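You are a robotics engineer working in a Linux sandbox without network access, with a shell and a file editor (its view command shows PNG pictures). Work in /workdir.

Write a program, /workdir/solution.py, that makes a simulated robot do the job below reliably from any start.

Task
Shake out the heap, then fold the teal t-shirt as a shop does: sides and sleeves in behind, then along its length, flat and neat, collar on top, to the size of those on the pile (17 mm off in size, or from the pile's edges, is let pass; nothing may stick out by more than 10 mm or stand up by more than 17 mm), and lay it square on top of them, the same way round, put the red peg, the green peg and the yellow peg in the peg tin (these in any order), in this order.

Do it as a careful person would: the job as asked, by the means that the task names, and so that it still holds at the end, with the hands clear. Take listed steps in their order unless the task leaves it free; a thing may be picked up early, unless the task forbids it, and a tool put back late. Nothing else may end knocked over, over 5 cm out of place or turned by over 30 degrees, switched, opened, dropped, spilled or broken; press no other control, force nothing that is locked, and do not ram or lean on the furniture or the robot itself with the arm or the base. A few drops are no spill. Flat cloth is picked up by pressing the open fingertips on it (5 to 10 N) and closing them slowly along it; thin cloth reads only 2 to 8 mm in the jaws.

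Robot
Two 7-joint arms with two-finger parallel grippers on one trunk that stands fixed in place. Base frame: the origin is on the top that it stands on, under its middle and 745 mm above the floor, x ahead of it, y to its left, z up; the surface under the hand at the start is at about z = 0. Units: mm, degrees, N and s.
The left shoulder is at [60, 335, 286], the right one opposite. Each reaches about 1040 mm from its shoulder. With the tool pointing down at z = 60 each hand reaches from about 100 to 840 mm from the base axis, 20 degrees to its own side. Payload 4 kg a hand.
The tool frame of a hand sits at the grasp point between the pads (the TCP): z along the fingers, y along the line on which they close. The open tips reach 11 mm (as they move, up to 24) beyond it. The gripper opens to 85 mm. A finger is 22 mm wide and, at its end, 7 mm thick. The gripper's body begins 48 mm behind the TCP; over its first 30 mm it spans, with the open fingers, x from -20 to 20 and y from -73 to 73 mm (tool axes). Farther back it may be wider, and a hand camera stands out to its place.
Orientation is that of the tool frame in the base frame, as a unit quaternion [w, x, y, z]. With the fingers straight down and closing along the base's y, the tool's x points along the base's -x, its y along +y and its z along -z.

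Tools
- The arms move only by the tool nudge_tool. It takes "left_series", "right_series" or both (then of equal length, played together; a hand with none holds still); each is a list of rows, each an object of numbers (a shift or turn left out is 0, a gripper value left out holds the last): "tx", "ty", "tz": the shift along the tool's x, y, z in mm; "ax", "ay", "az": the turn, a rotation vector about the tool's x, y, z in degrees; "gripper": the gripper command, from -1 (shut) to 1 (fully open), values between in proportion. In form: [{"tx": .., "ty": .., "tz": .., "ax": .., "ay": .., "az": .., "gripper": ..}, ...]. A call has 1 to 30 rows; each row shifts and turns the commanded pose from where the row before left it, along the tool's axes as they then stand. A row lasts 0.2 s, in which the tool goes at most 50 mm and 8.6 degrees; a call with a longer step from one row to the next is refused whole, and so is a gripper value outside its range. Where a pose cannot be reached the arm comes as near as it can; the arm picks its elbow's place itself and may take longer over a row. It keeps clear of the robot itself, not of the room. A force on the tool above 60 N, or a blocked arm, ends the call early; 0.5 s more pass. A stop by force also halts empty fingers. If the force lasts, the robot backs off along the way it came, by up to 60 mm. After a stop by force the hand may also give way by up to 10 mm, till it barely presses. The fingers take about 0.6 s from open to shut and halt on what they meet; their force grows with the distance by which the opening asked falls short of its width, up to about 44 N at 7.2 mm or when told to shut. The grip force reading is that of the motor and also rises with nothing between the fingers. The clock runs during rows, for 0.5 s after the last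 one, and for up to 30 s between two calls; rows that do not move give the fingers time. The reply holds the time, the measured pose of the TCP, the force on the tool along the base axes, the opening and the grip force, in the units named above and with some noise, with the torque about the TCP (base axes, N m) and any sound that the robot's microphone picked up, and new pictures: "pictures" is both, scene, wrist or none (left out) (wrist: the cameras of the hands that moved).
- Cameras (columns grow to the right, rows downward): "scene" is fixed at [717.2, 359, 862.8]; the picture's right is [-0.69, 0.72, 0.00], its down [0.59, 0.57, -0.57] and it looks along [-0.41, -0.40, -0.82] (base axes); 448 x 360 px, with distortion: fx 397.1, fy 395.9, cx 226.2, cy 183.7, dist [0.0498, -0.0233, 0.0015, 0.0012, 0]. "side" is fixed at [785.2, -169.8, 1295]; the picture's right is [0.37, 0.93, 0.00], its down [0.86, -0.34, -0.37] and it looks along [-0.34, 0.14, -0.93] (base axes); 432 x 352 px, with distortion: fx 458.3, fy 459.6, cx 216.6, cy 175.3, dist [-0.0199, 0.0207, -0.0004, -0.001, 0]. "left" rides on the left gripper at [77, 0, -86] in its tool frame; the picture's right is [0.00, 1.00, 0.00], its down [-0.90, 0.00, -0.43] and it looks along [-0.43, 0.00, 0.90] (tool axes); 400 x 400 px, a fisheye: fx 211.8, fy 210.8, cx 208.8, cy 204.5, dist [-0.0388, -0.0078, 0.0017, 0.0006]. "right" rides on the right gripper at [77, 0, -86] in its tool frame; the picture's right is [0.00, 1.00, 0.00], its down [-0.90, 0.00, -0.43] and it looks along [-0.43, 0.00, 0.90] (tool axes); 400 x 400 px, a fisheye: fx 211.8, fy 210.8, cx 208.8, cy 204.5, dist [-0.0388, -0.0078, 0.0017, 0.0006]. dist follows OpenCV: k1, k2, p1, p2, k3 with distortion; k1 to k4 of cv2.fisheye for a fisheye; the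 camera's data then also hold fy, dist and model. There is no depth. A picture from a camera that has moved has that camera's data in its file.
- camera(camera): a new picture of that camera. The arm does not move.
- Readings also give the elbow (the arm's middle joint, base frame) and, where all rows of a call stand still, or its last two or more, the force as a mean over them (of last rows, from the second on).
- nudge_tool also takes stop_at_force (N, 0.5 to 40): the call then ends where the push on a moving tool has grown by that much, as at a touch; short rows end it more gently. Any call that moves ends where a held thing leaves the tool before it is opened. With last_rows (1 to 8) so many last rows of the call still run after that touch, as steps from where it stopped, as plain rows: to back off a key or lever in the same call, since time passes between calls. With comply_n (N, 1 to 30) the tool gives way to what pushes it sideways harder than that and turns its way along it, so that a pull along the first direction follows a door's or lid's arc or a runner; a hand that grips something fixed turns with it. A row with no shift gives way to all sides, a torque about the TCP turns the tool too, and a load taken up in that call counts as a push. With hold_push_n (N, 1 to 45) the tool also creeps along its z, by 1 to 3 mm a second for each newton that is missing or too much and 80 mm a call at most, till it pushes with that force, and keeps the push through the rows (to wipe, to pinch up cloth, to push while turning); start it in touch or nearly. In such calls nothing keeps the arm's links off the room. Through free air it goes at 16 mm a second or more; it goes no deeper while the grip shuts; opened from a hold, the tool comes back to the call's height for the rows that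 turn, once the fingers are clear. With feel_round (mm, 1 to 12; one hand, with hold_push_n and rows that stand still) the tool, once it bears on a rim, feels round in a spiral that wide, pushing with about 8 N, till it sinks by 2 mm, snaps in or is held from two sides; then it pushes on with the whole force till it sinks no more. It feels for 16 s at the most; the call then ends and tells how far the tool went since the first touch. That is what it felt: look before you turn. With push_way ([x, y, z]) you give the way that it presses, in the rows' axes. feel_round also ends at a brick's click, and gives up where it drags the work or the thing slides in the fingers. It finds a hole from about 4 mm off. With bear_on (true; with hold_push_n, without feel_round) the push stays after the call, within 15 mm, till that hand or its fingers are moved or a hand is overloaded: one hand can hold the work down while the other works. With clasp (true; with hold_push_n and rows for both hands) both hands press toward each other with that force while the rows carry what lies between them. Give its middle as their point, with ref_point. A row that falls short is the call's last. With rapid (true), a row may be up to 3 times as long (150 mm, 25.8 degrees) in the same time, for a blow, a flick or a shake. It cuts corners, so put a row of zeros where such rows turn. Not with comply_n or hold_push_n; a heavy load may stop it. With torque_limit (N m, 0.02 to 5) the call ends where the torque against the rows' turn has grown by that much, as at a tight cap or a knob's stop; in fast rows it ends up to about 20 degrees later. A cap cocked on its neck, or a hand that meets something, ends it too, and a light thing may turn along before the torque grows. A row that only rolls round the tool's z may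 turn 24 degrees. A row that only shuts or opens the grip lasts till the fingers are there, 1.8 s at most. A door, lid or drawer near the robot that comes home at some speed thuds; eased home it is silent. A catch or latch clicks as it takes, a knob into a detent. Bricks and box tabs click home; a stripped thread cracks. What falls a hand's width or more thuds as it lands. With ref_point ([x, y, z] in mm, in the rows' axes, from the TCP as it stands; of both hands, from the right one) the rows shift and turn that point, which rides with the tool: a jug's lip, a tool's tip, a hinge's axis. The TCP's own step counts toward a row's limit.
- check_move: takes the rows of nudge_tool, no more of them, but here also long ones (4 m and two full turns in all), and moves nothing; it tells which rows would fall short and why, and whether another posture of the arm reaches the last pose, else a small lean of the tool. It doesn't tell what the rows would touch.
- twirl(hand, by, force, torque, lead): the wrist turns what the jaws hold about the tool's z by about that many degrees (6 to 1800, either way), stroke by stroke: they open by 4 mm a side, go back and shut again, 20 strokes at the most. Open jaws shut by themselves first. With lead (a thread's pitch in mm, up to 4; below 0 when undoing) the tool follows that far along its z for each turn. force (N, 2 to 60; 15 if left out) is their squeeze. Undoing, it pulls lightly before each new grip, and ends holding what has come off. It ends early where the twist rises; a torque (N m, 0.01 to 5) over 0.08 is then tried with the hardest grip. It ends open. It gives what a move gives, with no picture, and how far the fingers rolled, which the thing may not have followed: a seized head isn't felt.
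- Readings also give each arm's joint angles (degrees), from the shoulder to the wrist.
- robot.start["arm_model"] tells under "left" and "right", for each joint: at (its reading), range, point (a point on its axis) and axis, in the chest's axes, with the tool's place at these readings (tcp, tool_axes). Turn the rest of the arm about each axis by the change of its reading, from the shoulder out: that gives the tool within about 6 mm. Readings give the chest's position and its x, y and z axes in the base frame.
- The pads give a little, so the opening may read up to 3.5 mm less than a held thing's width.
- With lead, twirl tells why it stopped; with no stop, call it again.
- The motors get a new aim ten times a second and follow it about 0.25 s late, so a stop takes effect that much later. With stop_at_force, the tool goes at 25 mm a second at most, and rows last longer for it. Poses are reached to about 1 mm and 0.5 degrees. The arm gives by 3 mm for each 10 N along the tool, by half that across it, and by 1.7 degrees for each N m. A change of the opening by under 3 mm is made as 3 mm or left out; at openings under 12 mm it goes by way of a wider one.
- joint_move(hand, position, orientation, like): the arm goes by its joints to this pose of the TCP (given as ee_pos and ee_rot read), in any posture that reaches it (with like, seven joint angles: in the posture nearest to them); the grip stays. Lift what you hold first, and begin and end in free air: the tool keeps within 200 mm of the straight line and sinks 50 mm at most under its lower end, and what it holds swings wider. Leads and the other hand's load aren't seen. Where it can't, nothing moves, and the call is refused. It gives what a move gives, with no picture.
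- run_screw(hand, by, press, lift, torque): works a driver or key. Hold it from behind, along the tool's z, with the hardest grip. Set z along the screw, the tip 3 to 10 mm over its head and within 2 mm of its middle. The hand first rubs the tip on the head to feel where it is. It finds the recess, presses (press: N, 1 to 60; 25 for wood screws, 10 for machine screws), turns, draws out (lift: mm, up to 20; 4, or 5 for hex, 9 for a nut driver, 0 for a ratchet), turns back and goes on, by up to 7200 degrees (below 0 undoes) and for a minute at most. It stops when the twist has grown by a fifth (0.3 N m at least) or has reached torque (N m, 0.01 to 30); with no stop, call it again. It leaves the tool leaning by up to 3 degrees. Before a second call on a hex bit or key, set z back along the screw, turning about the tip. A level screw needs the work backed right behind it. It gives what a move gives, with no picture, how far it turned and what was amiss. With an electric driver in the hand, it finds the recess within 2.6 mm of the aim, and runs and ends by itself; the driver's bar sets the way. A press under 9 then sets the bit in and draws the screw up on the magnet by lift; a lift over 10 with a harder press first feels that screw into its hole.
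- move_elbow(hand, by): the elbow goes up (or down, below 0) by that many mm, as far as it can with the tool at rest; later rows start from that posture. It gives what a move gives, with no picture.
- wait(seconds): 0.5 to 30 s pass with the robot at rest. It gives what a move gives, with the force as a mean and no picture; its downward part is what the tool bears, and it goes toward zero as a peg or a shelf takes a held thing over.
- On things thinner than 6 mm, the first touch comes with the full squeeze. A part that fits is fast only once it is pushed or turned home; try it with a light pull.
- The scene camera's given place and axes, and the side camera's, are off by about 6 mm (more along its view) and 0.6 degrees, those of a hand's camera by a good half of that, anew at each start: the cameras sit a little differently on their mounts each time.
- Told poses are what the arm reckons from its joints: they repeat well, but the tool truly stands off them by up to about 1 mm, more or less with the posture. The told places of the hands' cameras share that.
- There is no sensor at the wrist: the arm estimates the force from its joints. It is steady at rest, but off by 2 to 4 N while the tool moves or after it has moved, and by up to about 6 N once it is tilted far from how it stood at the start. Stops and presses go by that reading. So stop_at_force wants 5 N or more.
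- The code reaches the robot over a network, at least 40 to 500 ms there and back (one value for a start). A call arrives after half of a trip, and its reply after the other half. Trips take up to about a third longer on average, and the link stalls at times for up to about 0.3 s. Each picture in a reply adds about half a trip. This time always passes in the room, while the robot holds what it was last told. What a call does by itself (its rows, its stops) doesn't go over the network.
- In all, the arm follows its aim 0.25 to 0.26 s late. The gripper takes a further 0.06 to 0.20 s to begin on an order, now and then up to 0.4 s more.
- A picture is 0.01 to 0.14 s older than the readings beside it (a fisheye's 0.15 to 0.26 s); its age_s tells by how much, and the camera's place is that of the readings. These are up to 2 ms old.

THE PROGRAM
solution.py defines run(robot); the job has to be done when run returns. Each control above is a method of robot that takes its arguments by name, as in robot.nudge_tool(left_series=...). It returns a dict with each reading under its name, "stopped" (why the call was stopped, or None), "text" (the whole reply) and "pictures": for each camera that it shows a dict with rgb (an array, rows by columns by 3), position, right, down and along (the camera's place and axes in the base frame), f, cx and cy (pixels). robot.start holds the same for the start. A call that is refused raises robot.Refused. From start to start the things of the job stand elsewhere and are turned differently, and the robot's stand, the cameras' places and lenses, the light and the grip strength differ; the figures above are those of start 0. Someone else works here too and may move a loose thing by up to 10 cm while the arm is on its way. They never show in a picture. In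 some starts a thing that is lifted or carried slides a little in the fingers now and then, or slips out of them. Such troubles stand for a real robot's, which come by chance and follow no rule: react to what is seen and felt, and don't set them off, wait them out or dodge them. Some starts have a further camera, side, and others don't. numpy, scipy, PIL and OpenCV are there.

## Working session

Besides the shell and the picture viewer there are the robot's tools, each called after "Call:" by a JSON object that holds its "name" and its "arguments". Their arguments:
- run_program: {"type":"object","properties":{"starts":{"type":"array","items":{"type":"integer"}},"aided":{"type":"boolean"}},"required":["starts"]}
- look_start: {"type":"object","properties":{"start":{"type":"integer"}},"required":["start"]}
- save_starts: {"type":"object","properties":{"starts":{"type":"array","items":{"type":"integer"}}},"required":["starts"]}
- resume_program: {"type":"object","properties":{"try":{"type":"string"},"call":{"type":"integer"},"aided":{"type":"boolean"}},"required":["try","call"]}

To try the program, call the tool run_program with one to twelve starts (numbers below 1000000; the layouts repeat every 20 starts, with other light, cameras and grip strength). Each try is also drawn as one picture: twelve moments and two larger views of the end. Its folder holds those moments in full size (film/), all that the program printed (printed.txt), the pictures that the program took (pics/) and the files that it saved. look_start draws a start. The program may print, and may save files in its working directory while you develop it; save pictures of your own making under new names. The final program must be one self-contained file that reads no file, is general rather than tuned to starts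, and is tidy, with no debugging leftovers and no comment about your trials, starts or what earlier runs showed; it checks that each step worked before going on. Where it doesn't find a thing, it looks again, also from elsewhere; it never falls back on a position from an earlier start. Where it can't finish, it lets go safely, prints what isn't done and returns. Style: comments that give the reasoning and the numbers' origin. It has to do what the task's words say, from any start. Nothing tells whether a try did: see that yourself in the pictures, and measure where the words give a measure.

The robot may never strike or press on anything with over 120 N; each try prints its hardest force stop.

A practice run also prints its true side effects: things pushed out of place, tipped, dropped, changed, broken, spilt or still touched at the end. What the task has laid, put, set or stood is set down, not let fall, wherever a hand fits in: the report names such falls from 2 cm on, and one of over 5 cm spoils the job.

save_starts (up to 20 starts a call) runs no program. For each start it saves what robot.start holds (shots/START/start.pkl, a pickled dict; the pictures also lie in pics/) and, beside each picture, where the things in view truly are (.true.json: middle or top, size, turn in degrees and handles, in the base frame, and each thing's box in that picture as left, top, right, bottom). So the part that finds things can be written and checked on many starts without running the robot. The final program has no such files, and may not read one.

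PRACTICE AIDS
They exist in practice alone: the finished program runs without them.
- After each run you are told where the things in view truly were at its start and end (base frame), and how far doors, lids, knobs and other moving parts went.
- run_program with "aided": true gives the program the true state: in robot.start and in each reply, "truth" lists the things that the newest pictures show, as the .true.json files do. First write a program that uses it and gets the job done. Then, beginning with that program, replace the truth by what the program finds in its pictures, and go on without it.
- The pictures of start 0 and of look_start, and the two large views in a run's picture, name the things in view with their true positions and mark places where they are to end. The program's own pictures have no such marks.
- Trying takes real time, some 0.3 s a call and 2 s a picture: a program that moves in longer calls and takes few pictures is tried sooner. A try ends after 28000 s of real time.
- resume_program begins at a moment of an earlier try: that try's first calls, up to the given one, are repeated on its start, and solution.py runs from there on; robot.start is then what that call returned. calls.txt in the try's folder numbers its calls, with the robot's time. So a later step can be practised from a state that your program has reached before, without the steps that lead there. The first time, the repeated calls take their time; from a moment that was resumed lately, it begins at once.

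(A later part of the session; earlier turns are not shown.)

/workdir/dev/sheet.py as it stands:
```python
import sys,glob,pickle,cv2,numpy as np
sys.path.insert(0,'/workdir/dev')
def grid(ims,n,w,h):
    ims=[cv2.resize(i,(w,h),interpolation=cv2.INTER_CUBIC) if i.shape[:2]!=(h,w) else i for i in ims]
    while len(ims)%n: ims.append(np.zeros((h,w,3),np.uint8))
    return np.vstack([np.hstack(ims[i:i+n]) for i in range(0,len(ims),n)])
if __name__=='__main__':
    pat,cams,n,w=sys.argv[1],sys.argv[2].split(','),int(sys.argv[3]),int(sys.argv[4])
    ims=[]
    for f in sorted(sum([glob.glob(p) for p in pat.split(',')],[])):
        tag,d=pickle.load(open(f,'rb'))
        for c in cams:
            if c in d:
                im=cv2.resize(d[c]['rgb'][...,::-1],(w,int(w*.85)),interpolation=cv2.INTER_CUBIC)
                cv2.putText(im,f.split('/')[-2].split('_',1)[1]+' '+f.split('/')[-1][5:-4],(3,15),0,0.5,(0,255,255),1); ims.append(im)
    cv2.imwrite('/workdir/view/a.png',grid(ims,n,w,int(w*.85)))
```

View /workdir/view/a.png

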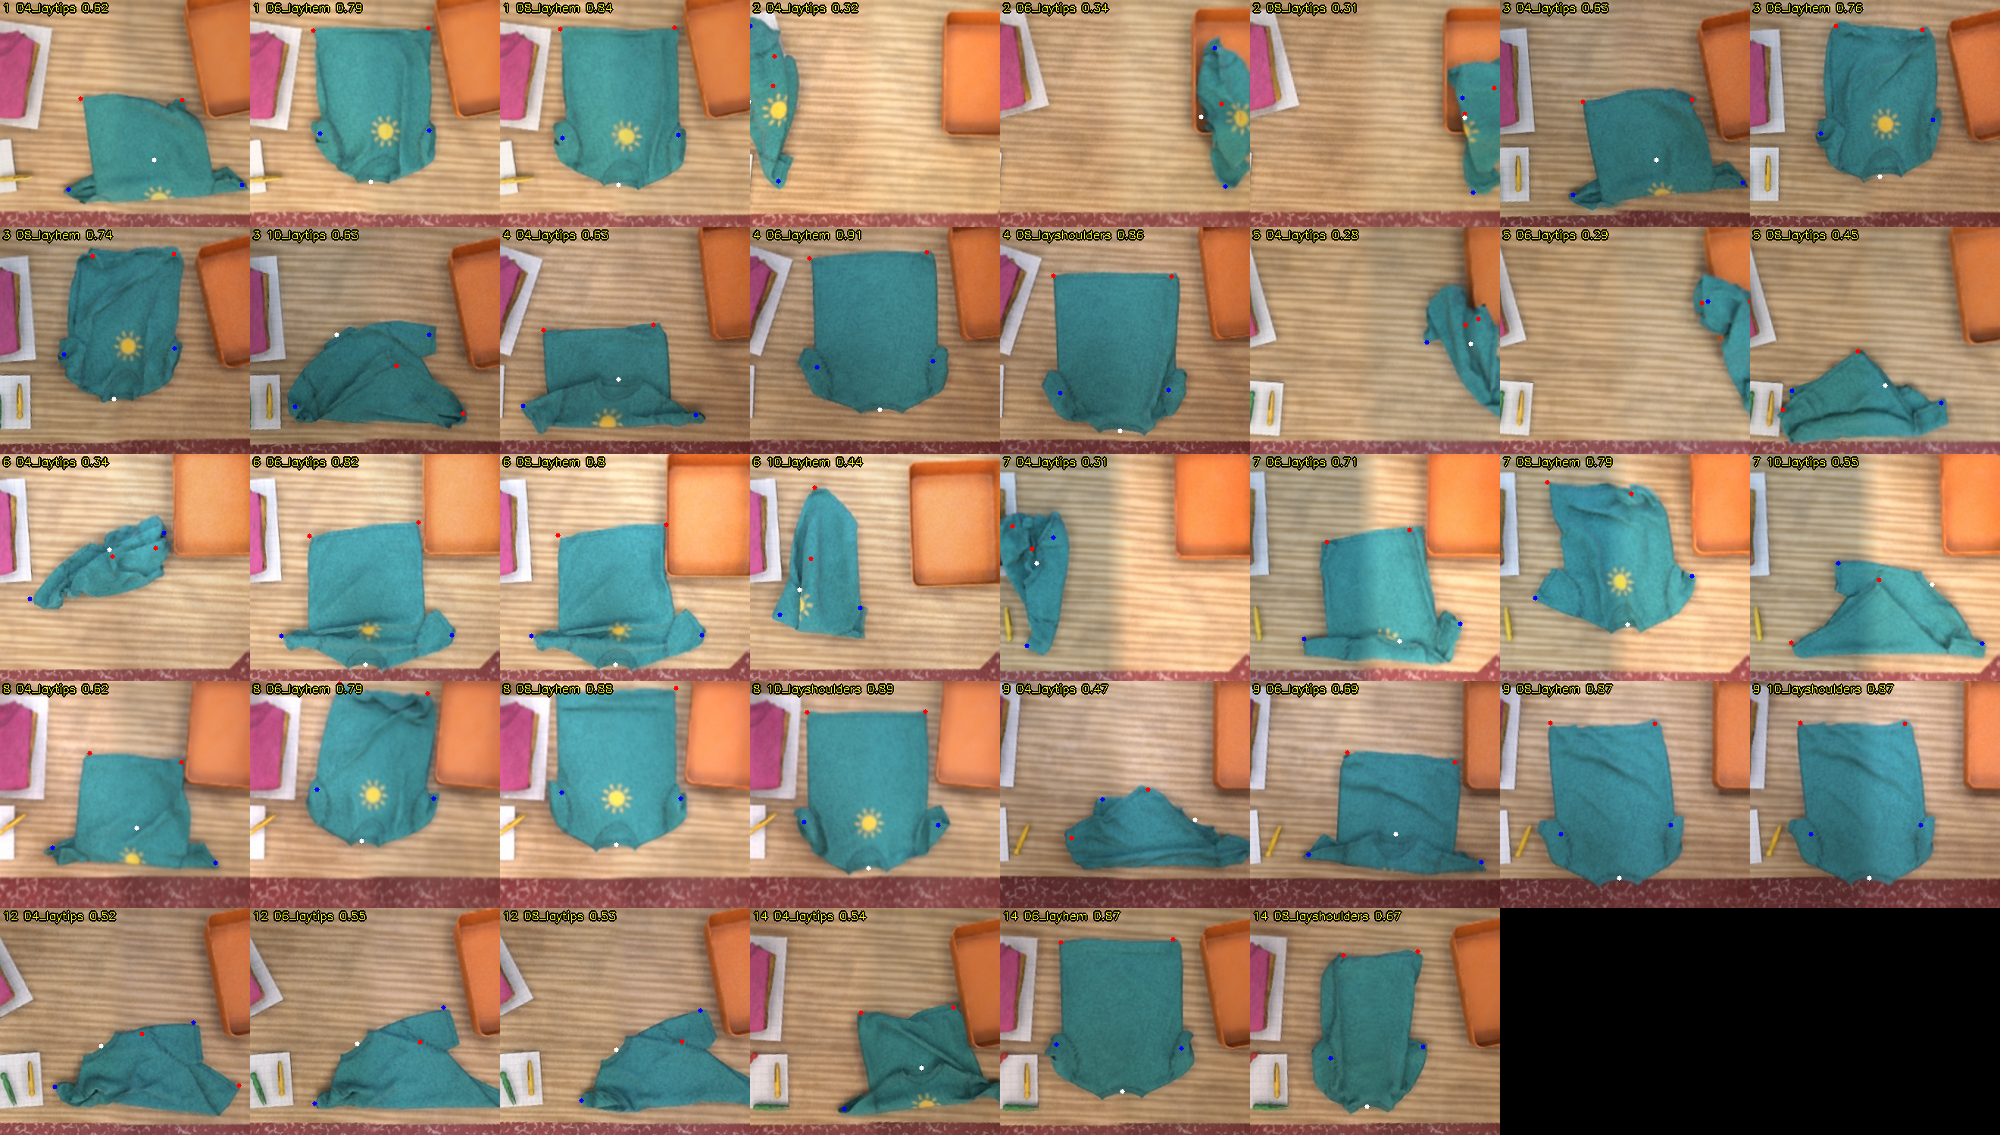

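```bash
cd /workdir; for s in 2 6; do echo == $s; grep -v "^SNAP\|^ *[0-9]\|^{'left\|^   *-\?[0-9]" runs/004_start$s/log.txt | cut -c1-230 | sed -n '7,30p'; done; python3 dev/lays.py 'runs/004_start4/*lay[hs]*.pkl,runs/004_start8/*0[18][08]_lay*.pkl,runs/004_start14/*layh*.pkl,runs/004_start1/*8_layh*.pkl' 3 660
```

```text
== 2
PASS 0 tips [(array([405.50776674,  69.00932233]), 87.83002834629367), (array([ 519.2123238, -116.9127347]), -58.52483488861057)]
   #5 55/23.9 pinch n11 L[405,69,45] w40.3 f[0,0,-2] j[11,34,-23] R[520,-119,45] w39.9 f[0,1,0] j[-1,42,6]
   #6 78/25.0 pinch n2 L[406,69,26] w40.7 f[-1,-1,4] j[10,31,-22] R[520,-116,28] w40.3 f[0,0,8] j[-1,40,5]
   #7 134/27.0 pinch n4 L[406,68,28] w4.4 f[0,0,4] j[10,32,-23] R[520,-115,29] w2.3 f[0,2,6] j[-2,40,6]
   #8 214/31.0 a_pass n13 L[331,146,500] w4.0 f[2,-1,-1] j[4,102,66] R[329,-62,500] w2.1 f[-1,0,0] j[-22,98,51]
   #9 226/32.0 a_pass n1 L[330,172,500] w4.0 f[1,-3,0] j[6,102,70] R[330,-86,500] w2.1 f[2,0,1] j[-20,99,55]
   #10 236/32.9 a_pass n1 L[330,191,500] w4.0 f[-1,-1,0] j[8,103,73] R[329,-106,500] w2.1 f[0,0,0] j[-18,99,58]
   #11 246/33.7 a_pass n1 L[329,212,500] w4.0 f[1,-1,1] j[10,104,77] R[330,-126,500] w2.1 f[1,0,0] j[-16,100,62]
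   #12 256/34.6 a_pass n1 L[329,232,500] w4.0 f[2,-1,0] j[12,105,81] R[330,-146,500] w2.1 f[1,0,0] j[-14,101,66]
   #13 266/35.6 a_pass n1 L[329,252,500] w4.0 f[0,-1,3] j[14,104,84] R[330,-166,500] w2.1 f[0,0,-1] j[-12,102,70]
   #14 277/36.6 a_pass n1 L[330,272,500] w4.0 f[2,-2,-1] j[16,104,88] R[330,-186,501] w2.1 f[1,1,0] j[-10,103,74]
   #15 287/37.5 a_pass n1 L[330,291,499] w4.0 f[0,-4,0] j[19,106,92] R[330,-205,501] w2.1 f[1,3,0] j[-7,104,77]
   #16 306/38.6 a_pass n1 L[330,312,500] w0.0 f[1,-2,1] j[24,104,95] R[329,-226,501] w2.1 f[0,0,0] j[-5,106,81] STOP stopped in row 1 (left hand): the held thing left the tool; the commanded pose is now the measured one |stopped i
   #17 315/39.6 a_pass n1 L[330,332,500] w0.0 f[1,0,0] j[26,104,99] R[330,-246,500] w2.1 f[1,1,-1] j[-3,107,85]
half 288.9675841539067 pull 0.7
   #18 345/42.6 a_pass n7 L[328,327,501] w0.0 f[0,-2,0] j[27,104,97] R[330,-240,500] w2.1 f[-1,-1,0] j[-2,106,84]
   #20 406/48.9 a_pass n23 L[651,359,121] w35.9 f[1,-2,1] j[28,73,121] R[651,-204,119] w36.3 f[2,-1,1] j[-2,62,92]
   #21 414/53.1 top_view n13 L[390,178,400] w85.3 f[2,0,-1] j[78,93,-8] R[390,-92,400] w85.3 f[2,-1,-1] j[16,92,-32]
PASS 1 tips [(array([ 631.35030237, -190.99752395]), 13.331148453333785), (array([ 232.25026309, -214.80376179]), 99.96794362633985)]
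   #23 433/57.4 pinch n14 L[632,-191,86] w40.7 f[0,-2,2] j[38,75,50] R[233,-214,75] w41.2 f[1,-1,9] j[15,33,-2] STOP stopped in row 14 (right hand): the force on the tool passed its limit at 60 N (the readings are from after the s
   #24 463/58.6 pinch n2 L[628,-185,27] w40.7 f[0,-3,0] j[36,70,52] R[236,-213,44] w50.0 f[0,2,6] j[12,26,1] STOP stopped in row 2 (right hand): the force on the tool passed its limit at 60 N (the readings are from after the stop)
   #25 503/60.8 pinch n4 L[631,-188,28] w3.6 f[-1,-2,0] j[36,69,53] R[236,-212,37] w56.7 f[2,-1,13] j[13,24,-1] STOP stopped in row 4 (right hand): the held thing left the tool; the commanded pose is now the measured one |stops so
   #26 557/64.8 a_pass n16 L[330,237,499] w3.6 f[0,-2,-1] j[46,104,75] R[330,-153,497] w0.0 f[0,-2,-1] j[14,101,67] |stops so far: 2, the hardest at 60 N
   #27 567/65.7 a_pass n1 L[330,261,500] w3.6 f[0,0,0] j[45,102,75] R[330,-176,500] w0.0 f[1,0,0] j[16,103,70] |stops so far: 2, the hardest at 60 N
== 6
PASS 0 tips [(array([464.61360107,  67.01448909]), 92.70537064833454), (array([499.11411538, -98.89383957]), -33.135967010611814)]
   #5 67/24.4 pinch n11 L[463,68,45] w40.0 f[1,2,0] j[12,40,-25] R[498,-99,47] w40.9 f[-1,1,1] j[4,41,33]
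   #6 104/25.6 pinch n2 L[467,62,31] w42.8 f[1,-1,12] j[11,38,-24] R[500,-98,29] w41.6 f[-2,0,9] j[4,39,34]
   #7 168/27.3 pinch n4 L[467,66,31] w7.9 f[0,4,10] j[11,38,-24] R[500,-97,30] w3.6 f[-2,0,9] j[4,40,33]
   #8 249/31.5 a_pass n13 L[332,165,500] w1.6 f[0,2,-2] j[26,102,-112] R[331,4,501] w3.6 f[0,-1,0] j[-10,98,43]
   #9 261/32.5 a_pass n1 L[330,190,500] w1.6 f[0,1,-3] j[27,103,-109] R[330,-20,500] w3.6 f[0,1,0] j[-9,97,46]
   #10 274/33.6 a_pass n1 L[329,210,500] w1.6 f[0,0,-2] j[33,103,-107] R[330,-40,500] w3.6 f[-1,1,-1] j[-8,98,49]
   #11 287/34.6 a_pass n1 L[329,229,500] w1.6 f[-2,-3,-1] j[35,104,-104] R[330,-59,500] w3.6 f[0,4,1] j[-7,98,52]
   #12 301/35.6 a_pass n1 L[329,245,499] w1.6 f[-1,-9,0] j[37,105,-101] R[329,-76,501] w3.6 f[0,10,-1] j[-6,98,55]
half 152.88877168652118 pull 9.9
   #13 334/38.4 a_pass n7 L[330,231,500] w1.6 f[0,-3,-3] j[36,104,-103] R[330,-61,500] w3.6 f[0,4,0] j[-8,98,52]
   #15 380/42.4 a_pass n23 L[533,239,121] w0.0 f[0,0,-3] j[39,61,-57] R[534,-67,121] w3.6 f[0,0,1] j[-1,47,81] STOP stopped in row 13 (left hand): the held thing left the tool; the commanded pose is now the measured one |stopped i
   #16 401/45.9 top_view n13 L[389,220,400] w85.1 f[0,2,-2] j[28,91,-16] R[389,-50,400] w85.1 f[0,-1,-1] j[24,94,-34]
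PASS 1 tips [(array([328.66768702, 189.07943405]), 167.01717780207747), (array([ 536.65228208, -126.15086868]), -65.70952011086715)]
   #18 411/50.5 pinch n14 L[328,189,44] w40.3 f[0,2,-2] j[19,21,-76] R[538,-128,46] w40.3 f[-1,1,-1] j[15,46,13]
   #19 425/51.7 pinch n2 L[330,188,27] w41.2 f[1,1,7] j[15,16,-74] R[537,-126,26] w40.9 f[-1,-1,5] j[15,42,14]
   #20 449/53.3 pinch n4 L[330,188,28] w3.2 f[1,0,6] j[15,17,-74] R[536,-125,28] w4.0 f[-1,2,3] j[15,42,15]
   #21 497/57.3 a_pass n12 L[329,270,501] w3.2 f[-1,1,-1] j[39,103,-100] R[328,-98,499] w3.6 f[-1,1,0] j[2,99,58]
   #22 507/58.3 a_pass n1 L[330,293,500] w3.2 f[-1,0,0] j[43,104,-95] R[330,-123,500] w3.6 f[0,4,0] j[4,100,62]
   #23 518/59.3 a_pass n1 L[330,311,499] w3.2 f[1,-5,-2] j[44,102,-95] R[330,-141,499] w3.6 f[0,5,-1] j[6,101,65]
half 225.1504368620216 pull 4.800000000000001
   #24 549/62.3 a_pass n7 L[330,304,500] w3.2 f[1,-2,-2] j[43,102,-97] R[331,-133,500] w3.6 f[-1,4,-1] j[7,101,64]
   #26 626/68.3 a_pass n23 L[652,301,120] w36.4 f[-1,0,-3] j[46,78,-57] R[653,-132,121] w35.6 f[-1,0,-1] j[10,64,92]
   #27 639/71.9 top_view n13 L[390,221,399] w85.1 f[0,2,-1] j[39,90,-15] R[392,-49,401] w85.1 f[0,1,0] j[38,95,-30]
```

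View /workdir/view/a.png

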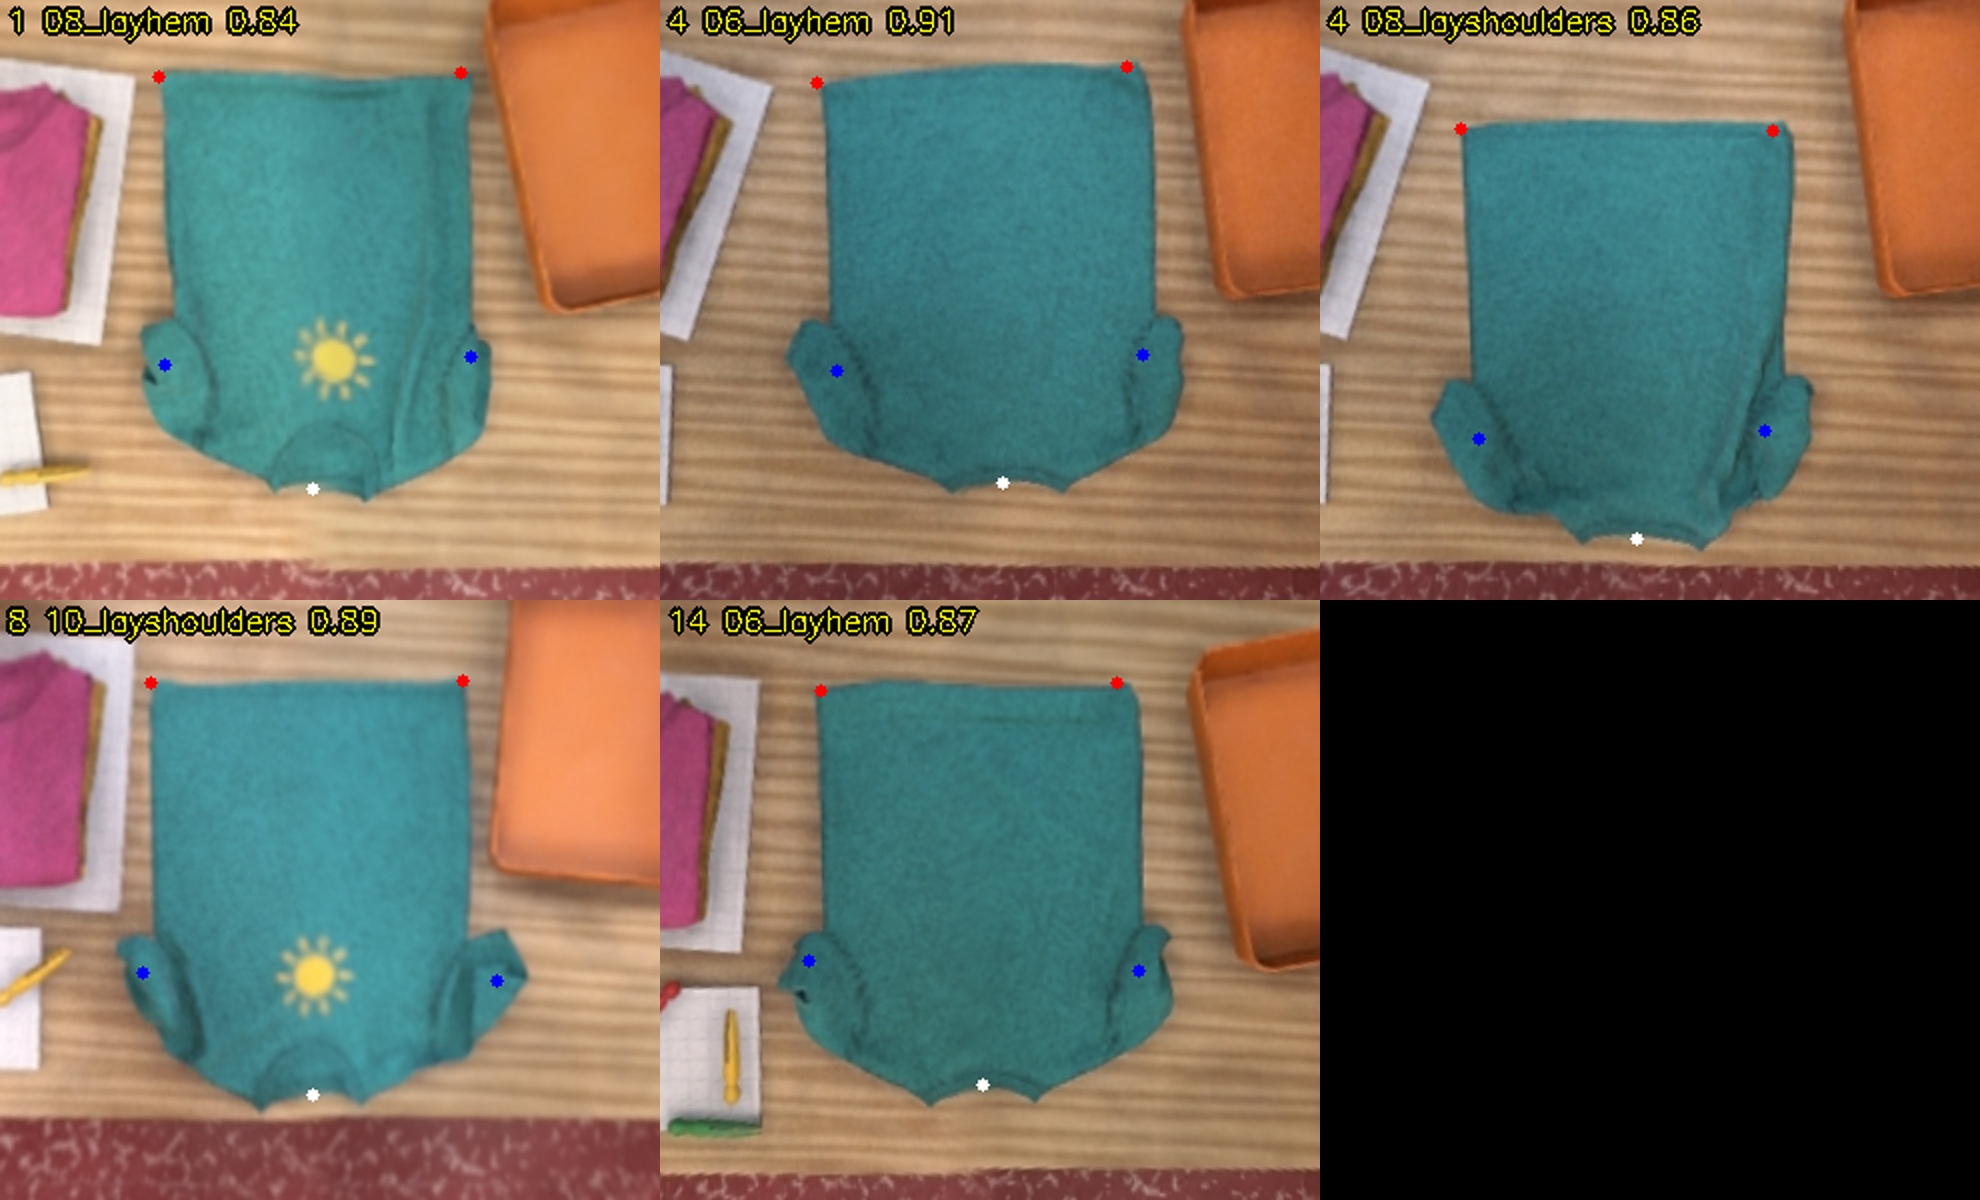

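```bash
cd /workdir && ls -la . src dev runs | head -100
```

```text
.:
total 64
drwxr-xr-x  9 agent agent  4096 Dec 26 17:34 .
drwxr-xr-x 22 root  root   4096 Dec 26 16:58 ..
drwxr-xr-x  2 agent agent  4096 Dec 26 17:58 dev
drwxr-xr-x  2 agent agent  4096 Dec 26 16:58 pics
drwxr-xr-x 21 agent agent  4096 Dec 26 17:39 runs
drwxr-xr-x 22 agent agent  4096 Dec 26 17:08 shots
-rw-r--r--  1 agent agent 23381 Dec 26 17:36 solution.py
drwxr-xr-x  2 agent agent  4096 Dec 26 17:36 src
drwxr-xr-x  3 agent agent  4096 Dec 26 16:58 start0
drwxr-xr-x  2 agent agent  4096 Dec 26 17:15 view

dev:
total 64
drwxr-xr-x 2 agent agent 4096 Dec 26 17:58 .
drwxr-xr-x 9 agent agent 4096 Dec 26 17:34 ..
-rwxr-xr-x 1 agent agent  108 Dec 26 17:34 build.sh
-rw-r--r-- 1 agent agent 1260 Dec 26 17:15 cam0.py
-rw-r--r-- 1 agent agent  774 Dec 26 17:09 e1.py
-rw-r--r-- 1 agent agent 3277 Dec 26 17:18 e2.py
-rw-r--r-- 1 agent agent 6535 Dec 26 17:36 e3.py
-rw-r--r-- 1 agent agent 2146 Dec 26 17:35 fake.py
-rw-r--r-- 1 agent agent 2314 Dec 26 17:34 harness.py
-rw-r--r-- 1 agent agent 1512 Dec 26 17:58 lays.py
-rw-r--r-- 1 agent agent 4501 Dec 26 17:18 lib0.py
-rw-r--r-- 1 agent agent 1181 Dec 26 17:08 mont.py
-rw-r--r-- 1 agent agent  728 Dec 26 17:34 reach.py
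-rw-r--r-- 1 agent agent  906 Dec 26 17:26 sheet.py

runs:
total 84
drwxr-xr-x 21 agent agent 4096 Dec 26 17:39 .
drwxr-xr-x  9 agent agent 4096 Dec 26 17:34 ..
drwxr-xr-x  4 agent agent 4096 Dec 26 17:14 002_start3
drwxr-xr-x  4 agent agent 4096 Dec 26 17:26 003_start1
drwxr-xr-x  4 agent agent 4096 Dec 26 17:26 003_start2
drwxr-xr-x  4 agent agent 4096 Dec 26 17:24 003_start3
drwxr-xr-x  4 agent agent 4096 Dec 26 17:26 003_start4
drwxr-xr-x  4 agent agent 4096 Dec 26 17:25 003_start5
drwxr-xr-x  4 agent agent 4096 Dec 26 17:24 003_start6
drwxr-xr-x  4 agent agent 4096 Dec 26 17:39 004_start0
drwxr-xr-x  4 agent agent 4096 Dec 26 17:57 004_start1
drwxr-xr-x  4 agent agent 4096 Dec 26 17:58 004_start12
drwxr-xr-x  4 agent agent 4096 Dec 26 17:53 004_start14
drwxr-xr-x  4 agent agent 4096 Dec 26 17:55 004_start2
drwxr-xr-x  4 agent agent 4096 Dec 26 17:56 004_start3
drwxr-xr-x  4 agent agent 4096 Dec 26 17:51 004_start4
drwxr-xr-x  4 agent agent 4096 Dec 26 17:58 004_start5
drwxr-xr-x  4 agent agent 4096 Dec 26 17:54 004_start6
drwxr-xr-x  4 agent agent 4096 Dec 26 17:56 004_start7
drwxr-xr-x  4 agent agent 4096 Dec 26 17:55 004_start8
drwxr-xr-x  4 agent agent 4096 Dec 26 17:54 004_start9

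src:
total 24
drwxr-xr-x 2 agent agent  4096 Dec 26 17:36 .
drwxr-xr-x 9 agent agent  4096 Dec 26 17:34 ..
-rw-r--r-- 1 agent agent 14532 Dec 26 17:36 a_base.py
```

```bash
cd /workdir && cat src/a_base.py && cat dev/harness.py && cat dev/build.sh
```

```text
import cv2
import numpy as np
from scipy import ndimage, optimize
from scipy.spatial.transform import Rotation

HANDS = ('left', 'right')
SIDE = {'left': 1, 'right': -1}


class Trouble(Exception):
    """A step did not work; the message says which."""


# ---------------------------------------------------------------- geometry

def unit(v):
    v = np.asarray(v, float)
    return v / (np.linalg.norm(v) + 1e-9)


def way(degrees):
    return np.array([np.cos(np.radians(degrees)), np.sin(np.radians(degrees))])


def bearing(v):
    return float(np.degrees(np.arctan2(v[1], v[0])))


def wrap(degrees, period=360.0, middle=0.0):
    return (degrees - middle + period / 2) % period - period / 2 + middle


def turned(points, degrees):
    c, s = way(degrees)
    return np.asarray(points, float) @ np.array([[c, s], [-s, c]])


def pose(xy, z, heading=0.0, lean=(0.0, 0.0)):
    """A hand pose as six numbers that can be blended linearly.

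    heading is the side of the tool on which the camera sits (the jaws close
    across it); lean is the way and angle by which the fingers leave the
    vertical. Blending headings never winds the wrist through its limit.
    """
    return np.array([xy[0], xy[1], z, heading, lean[0], lean[1]], float)


def attitude(p):
    return (Rotation.from_rotvec([p[5], -p[4], 0], degrees=True)
            * Rotation.from_euler('xz', [180, p[3]], degrees=True))


def shifted(p, dx=0.0, dy=0.0, dz=0.0):
    return p + np.array([dx, dy, dz, 0, 0, 0])


def tip_reach(opening):
    """How far the fingertips stand beyond the TCP: they swing on 57 mm links,
    from the given 11 mm when open to 24 mm when shut."""
    return np.sqrt(57.15 ** 2 - (opening / 2 - 5.3) ** 2) - 32.4


def strain(hand, poses):
    """How far poses lie outside the arm's comfortable range (0 inside it).

    From the arm model: upper arm 421, forearm 314, wrist to TCP 310 mm. The
    elbow's limits keep the wrist 245 to 735 mm from the shoulder, the wrist
    bends by 117 degrees at most, and it rolls by 175 either way.
    """
    poses = np.atleast_2d(poses)
    angle = np.linalg.norm(poses[:, 4:], axis=1, keepdims=True) + 1e-9
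    tool = np.c_[poses[:, 4:] / angle * np.sin(np.radians(angle)), -np.cos(np.radians(angle))]
    span = poses[:, :3] - 310 * tool - [60, 335 * SIDE[hand], 286]
    length = np.linalg.norm(span, axis=1)
    along = span / length[:, None]
    up = [0, 0, 1] - along * along[:, 2:]
    up /= np.linalg.norm(up, axis=1, keepdims=True) + 1e-9
    a = np.clip((421 ** 2 - 314 ** 2 + length ** 2) / (2 * length), 0, 421)
    forearm = span - a[:, None] * along - np.sqrt(421 ** 2 - a ** 2)[:, None] * up
    bend = np.degrees(np.arccos(np.clip(
        (forearm * tool).sum(1) / np.linalg.norm(forearm, axis=1), -1, 1)))
    roll = abs(poses[:, 3] - np.degrees(np.arctan2(span[:, 1], span[:, 0])))
    return (np.maximum(0, length - 712) + np.maximum(0, 275 - length)
            + 3 * np.maximum(0, bend - 106) + 3 * np.maximum(0, roll - 150))


def eased(hand, p):
    """The pose with the least change of lean that the arm reaches well."""
    change = np.stack(np.meshgrid(*[np.arange(-60, 61, 3.0)] * 2), -1).reshape(-1, 2)
    poses = p + np.c_[np.zeros((len(change), 4)), change]
    return poses[np.argmin(2 * strain(hand, poses) + np.linalg.norm(change, axis=1))]


def pinch_pose(hand, xy, closing, opening, freedom=0.0, table=0.0):
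    """A pose with both fingertips on the table round xy, and what it costs.

    The jaws close along the bearing closing, give or take freedom. The hand
    may lean only about that line, else one fingertip would lift; less far
    towards the camera's side, where the camera would meet the table.
    """
    options = []
    for slew in np.arange(-freedom, freedom + 1, 15.0):
        for heading in wrap(closing + slew + np.array([90, 270])):
            for lean in np.arange(-30, 46, 3.0):
                c, s = way(lean)
                # The pad, 22 mm wide, lands on its corner when it leans.
                p = pose(xy - way(heading) * (tip_reach(opening) - 8) * s,
                         table + tip_reach(opening) * c + 11 * abs(s), heading, lean * way(heading))
                options.append(np.r_[p, abs(lean) + 0.4 * abs(slew) + 0.05 * abs(heading)])
    options = np.array(options)
    cost = options[:, 6] + 2 * strain(hand, options[:, :6])
    return options[np.argmin(cost), :6], cost.min()


# -------------------------------------------------------------------- arms

class Arms:
    """Turns lists of poses into rows, and keeps the latest readings."""

    def __init__(self, robot):
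        self.robot = robot
        self.read = robot.start
        self.goal = {}
        self.aim = {}

    def position(self, hand):
        return np.array(self.read[hand + '_ee_pos'], float)

    def rotation(self, hand):
        w, x, y, z = self.read[hand + '_ee_rot']
        return Rotation.from_quat([x, y, z, w])

    def opening(self, hand):
        return self.read[hand + '_gripper_width']

    def force(self, hand):
        return np.array(self.read[hand + '_wrist_force'], float)

    def resync(self, hand):
        self.aim[hand] = (self.position(hand), self.rotation(hand))

    def repose(self, hand, p):
        """Go to p by the joints, elbow up and the wrist mid-range."""
        x, y, z, w = attitude(p).as_quat()
        self.read = self.robot.joint_move(
            hand=hand, position=p[:3].tolist(), orientation=[w, x, y, z],
            like=[25, 25, 0, 95, 0, 65, 0])
        self.goal[hand] = p
        self.resync(hand)

    def move(self, legs, step=46.0, loaded=False, **options):
        """Play legs together: {hand: [pose or (pose, opening[, rows])]}.

        Rows add to the commanded pose, not to the measured one. In free air
        the two agree, so the measured pose is taken over to shed drift; a
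        loaded hand is bent away from its command, which is then kept.
        """
        rows = {hand: [] for hand in legs}
        for i in range(max(map(len, legs.values()))):
            now = {}
            count = 1
            for hand, path in legs.items():
                leg = path[i] if i < len(path) else self.goal[hand]
                p, opening, least = (leg + (1,))[:3] if isinstance(leg, tuple) else (leg, None, 1)
                start = np.r_[self.aim[hand][0], self.goal[hand][3:]]
                turn = np.hypot(abs(p[3] - start[3]), np.linalg.norm(p[4:] - start[4:]))
                count = max(count, least, np.linalg.norm(p[:3] - start[:3]) / step, turn / 7.5)
                now[hand] = (start, p, opening)
            count = int(np.ceil(count))
            for hand, (start, p, opening) in now.items():
                for k in range(1, count + 1):
                    rows[hand].append(self.row(hand, start + (p - start) * k / count, opening))
                self.goal[hand] = p
        total = len(next(iter(rows.values())))
        pictures = options.pop('pictures', 'none')
        for i in range(0, total, 30):
            series = {hand + '_series': rows[hand][i:i + 30] for hand in rows}
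            self.read = self.robot.nudge_tool(
                **series, **options, pictures=pictures if i + 30 >= total else 'none')
            if self.read['stopped']:
                break
        for hand in legs:
            astray = np.linalg.norm(self.position(hand) - self.aim[hand][0]) > 12
            if not loaded or astray or self.read['stopped']:
                self.resync(hand)
        return self.read

    def row(self, hand, p, opening):
        position, rotation = self.aim[hand]
        shift = rotation.inv().apply(p[:3] - position)
        turn = (rotation.inv() * attitude(p)).as_rotvec(degrees=True)
        turn *= min(1.0, 8.5 / (np.linalg.norm(turn) + 1e-9))
        self.aim[hand] = (p[:3], rotation * Rotation.from_rotvec(turn, degrees=True))
        row = dict(zip(('tx', 'ty', 'tz', 'ax', 'ay', 'az'), np.r_[shift, turn].round(3).tolist()))
        if opening is not None:
            row['gripper'] = float(np.clip(opening / 42.5 - 1, -1, 1))
        return row


# ------------------------------------------------------------------ vision

CELL = 2.0                       # mm a cell of the table map, about one pixel of a top view
MAP_X = np.arange(40, 800, CELL)
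MAP_Y = np.arange(-760, 760, CELL)
MAP = np.stack(np.meshgrid(MAP_X, MAP_Y, indexing='ij'), -1)

# Hue range (degrees), least saturation and least value (of 255).
COLOURS = {
    'teal': (152, 208, 45, 18),
    'pink': (300, 346, 70, 40),
    'wood': (20, 64, 30, 70),
    'orange': (12, 27, 135, 70),
    'blue': (210, 245, 90, 35),
    'red': (347, 372, 110, 45),
    'green': (95, 151, 70, 35),
    'yellow': (36, 62, 135, 80),
}


def project(picture, points):
    """Pixels of base-frame points; far outside the picture where unseen."""
    d = np.asarray(points, float) - picture['position']
    x, y, z = d @ picture['right'], d @ picture['down'], d @ picture['along']
    k = picture.get('dist', np.zeros(5))
    if picture.get('model') == 'fisheye':
        r = np.hypot(x, y) + 1e-9
        t = np.arctan2(r, z)
        gain = t * np.polyval([k[3], k[2], k[1], k[0], 1], t * t) / r
        a, b, seen = x * gain, y * gain, t < 1.1
    else:
        seen = z > np.hypot(x, y)
        x, y = x / np.where(seen, z, 1e9), y / np.where(seen, z, 1e9)
        r2 = x * x + y * y
        gain = np.polyval([k[4], k[1], k[0], 1], r2)
        a = x * gain + 2 * k[2] * x * y + k[3] * (r2 + 2 * x * x)
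        b = y * gain + k[2] * (r2 + 2 * y * y) + 2 * k[3] * x * y
    uv = np.stack([picture['f'] * a + picture['cx'],
                   picture.get('fy', picture['f']) * b + picture['cy']], -1)
    return np.where(seen[..., None], uv, -99.0)


def at_height(xy, z):
    xy = np.asarray(xy, float)
    return np.concatenate([xy, np.full(xy.shape[:-1] + (1,), float(z))], -1)


def flatten(picture, z, grid=MAP):
    """The picture laid on the plane at height z, and where that is valid.

    A hand camera's own open fingers cover its picture from 0.15 rad below the
    axis on, save a gap of 0.28 rad to either side.
    """
    uv = project(picture, at_height(grid, z)).astype(np.float32)
    u, v = uv[..., 0], uv[..., 1]
    rows, columns = picture['rgb'].shape[:2]
    valid = (u > 1) & (v > 1) & (u < columns - 2) & (v < rows - 2)
    if picture.get('model') == 'fisheye':
        below = (v - picture['cy']) / picture['f']
        aside = abs(u - picture['cx']) / picture['f']
        valid &= (below < 0.15) | ((aside < 0.26) & (below < 0.55))
    return cv2.remap(picture['rgb'], u, v, cv2.INTER_LINEAR), valid


def hsv(rgb):
    h, s, v = cv2.split(cv2.cvtColor(rgb, cv2.COLOR_RGB2HSV_FULL).astype(np.float32))
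    return h * (360 / 256), s, v


def coloured(rgb, name):
    low, high, saturation, value = COLOURS[name]
    h, s, v = hsv(rgb)
    return ((h - low) % 360 <= high - low) & (s >= saturation) & (v >= value)


def disc(radius):
    n = 2 * int(round(radius / CELL)) + 1
    return cv2.getStructuringElement(cv2.MORPH_ELLIPSE, (n, n))


def morph(mask, operation, radius):
    return cv2.morphologyEx(mask.astype(np.uint8), operation, disc(radius)) > 0


def largest(mask):
    labels, count = ndimage.label(mask)
    if not count:
        return mask
    return labels == 1 + np.argmax(np.bincount(labels.ravel())[1:])


def outline(mask, grid=MAP):
    contours, _ = cv2.findContours(mask.astype(np.uint8), cv2.RETR_EXTERNAL, cv2.CHAIN_APPROX_NONE)
    c = max(contours, key=len)[:, 0]
    return grid[c[:, 1], c[:, 0]]


def sample(field, xy):
    xy = np.asarray(xy, float)
    index = [(xy[..., 0] - MAP_X[0]) / CELL, (xy[..., 1] - MAP_Y[0]) / CELL]
    return ndimage.map_coordinates(field.astype(np.float32, copy=False), np.reshape(index, (2, -1)),
                                   order=1, mode='nearest').reshape(xy.shape[:-1])


def agreed(views, test):
    """Cells that pass the test in every view that shows them. What stands up
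    is thrown a different way by each camera, so this keeps its footprint."""
    passed = np.logical_and.reduce([test(rgb) | ~valid for rgb, valid in views])
    return passed & np.logical_or.reduce([valid for _, valid in views])


def tealness(rgb):
    """Share of cloth in a cell, up to scale: 0 lies midway between the wood's
    and the cloth's colour, so a blurred edge is cut at its middle."""
    r, g, b = cv2.split(rgb.astype(np.float32))
    return ((g + b) / 2 - r) / (r + g + b + 30)


class Shirt:
    """What a set of top views shows of the teal shirt."""

    def __init__(self, pictures, z=4.0):
        self.views = [flatten(p, z) for p in pictures]
        core = agreed(self.views, lambda rgb: coloured(rgb, 'teal'))
        core = largest(morph(core, cv2.MORPH_OPEN, 3))
        near = morph(core, cv2.MORPH_DILATE, 5)
        mask = core | (near & agreed(self.views, lambda rgb: tealness(rgb) > -0.02))
        # The print on the chest is yellow, and may lie on the rim of a fold.
        hull = morph(mask, cv2.MORPH_CLOSE, 50)
        self.print = hull & np.logical_or.reduce(
            [coloured(rgb, 'yellow') & valid for rgb, valid in self.views])
        self.print = morph(self.print, cv2.MORPH_OPEN, 3)
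        mask |= hull & morph(self.print, cv2.MORPH_DILATE, 22)
        self.mask = ndimage.binary_fill_holes(largest(morph(mask, cv2.MORPH_CLOSE, 3)))
        self.area = self.mask.sum() * CELL ** 2
        if self.area:
            self.rim = outline(self.mask)
            self.middle = MAP[self.mask].mean(0)
            self.depth = CELL * (ndimage.distance_transform_edt(self.mask)
                                 - ndimage.distance_transform_edt(~self.mask)
                                 + np.where(self.mask, -0.5, 0.5)).astype(np.float32)

    def outward(self, xy, radius=30.0):
        """The way out of the cloth at a point of its rim."""
        close = self.mask & (np.linalg.norm(MAP - xy, axis=-1) < radius)
        return unit(xy - MAP[close].mean(0)) if close.any() else unit(xy - self.middle)

    def tips(self):
        """Corners of the outline, each with the share of cloth round it
        (0.5 on a straight edge, 0.25 at a right angle)."""
        kernel = disc(28).astype(np.float32)
        share = sample(cv2.filter2D(self.mask.astype(np.float32), -1, kernel / kernel.sum()), self.rim)
        share = ndimage.gaussian_filter1d(share, 1.5, mode='wrap')
        best = (share == ndimage.minimum_filter1d(share, 25, mode='wrap')) & (share < 0.46)
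        return [(self.rim[i], share[i]) for i in np.flatnonzero(best)]

# ======== dev harness
import os, sys, time, pickle, traceback
def START(): return int(os.getcwd().split('start')[-1].split('_')[0])
class Spy:
    def __init__(s, robot):
        s.r = robot; s.start = robot.start; s.Refused = robot.Refused; s.t0 = time.time(); s.n = 0; s.truth = {}; s.clock = 0
        s.take(robot.start)
    def take(s, rep):
        for x in rep.get('truth', []) or []:
            if 'centre' in x: s.truth[x['name']] = x
    def __getattr__(s, name):
        f = getattr(s.r, name)
        def g(**kw):
            rep = f(**kw); s.n += 1; s.take(rep)
            if 'clock' in rep:
                s.clock = rep['clock']
                n = max([len(v) for k, v in kw.items() if k.endswith('series')] + [0])
                fr = sys._getframe(1)
                while fr.f_code.co_name in ('move', 'repose'): fr = fr.f_back
                print(f"   #{s.n} {time.time()-s.t0:.0f}/{rep['clock']:.1f} {fr.f_code.co_name} n{n} " + ' '.join(
                    f"{h[0].upper()}{np.round(rep[h+'_ee_pos']).astype(int).tolist()} w{rep[h+'_gripper_width']} f{np.round(rep[h+'_wrist_force']).astype(int).tolist()} j{np.round(rep[h+'_joint angles'])[[2,5,6]].astype(int).tolist()}".replace(', ', ',') for h in HANDS)
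                    + (' STOP ' + str(rep['stopped']) if rep['stopped'] else '')
                    + ''.join(' |' + l for l in rep['text'].split('\n') if not l.startswith(('clock', 'left_', 'right_', 'chest', 'left joints', 'right joints', 'truth')))[:300])
            return rep
        return g
SPY = None
_snaps = [0]
def keep(tag, pictures, **more):
    _snaps[0] += 1
    t = SPY.truth.get('teal t-shirt')
    print('SNAP', _snaps[0], tag, t and {k: v for k, v in t.items() if k in ('top_z', 'own_corners', 'lies_open', 'neck')})
    pickle.dump(dict(tag=tag, pictures=list(pictures), truth=dict(SPY.truth), call=SPY.n, **more), open(f'snap_{_snaps[0]:03d}_{tag}.pkl', 'wb'))
def harness(main):
    def run(robot):
        global SPY
        out = sys.stdout; sys.stdout = open('log.txt', 'w', buffering=1)
        SPY = Spy(robot); err = None
        try: main(SPY)
        except Exception: traceback.print_exc(file=sys.stdout); err = traceback.format_exc()[-300:]
        sys.stdout = out
        print('real', round(time.time() - SPY.t0), err or '')
    return run
#!/bin/bash
cd /workdir; cat src/[a-z]_*.py dev/harness.py "$@" > solution.py; python3 -c "import solution"
```

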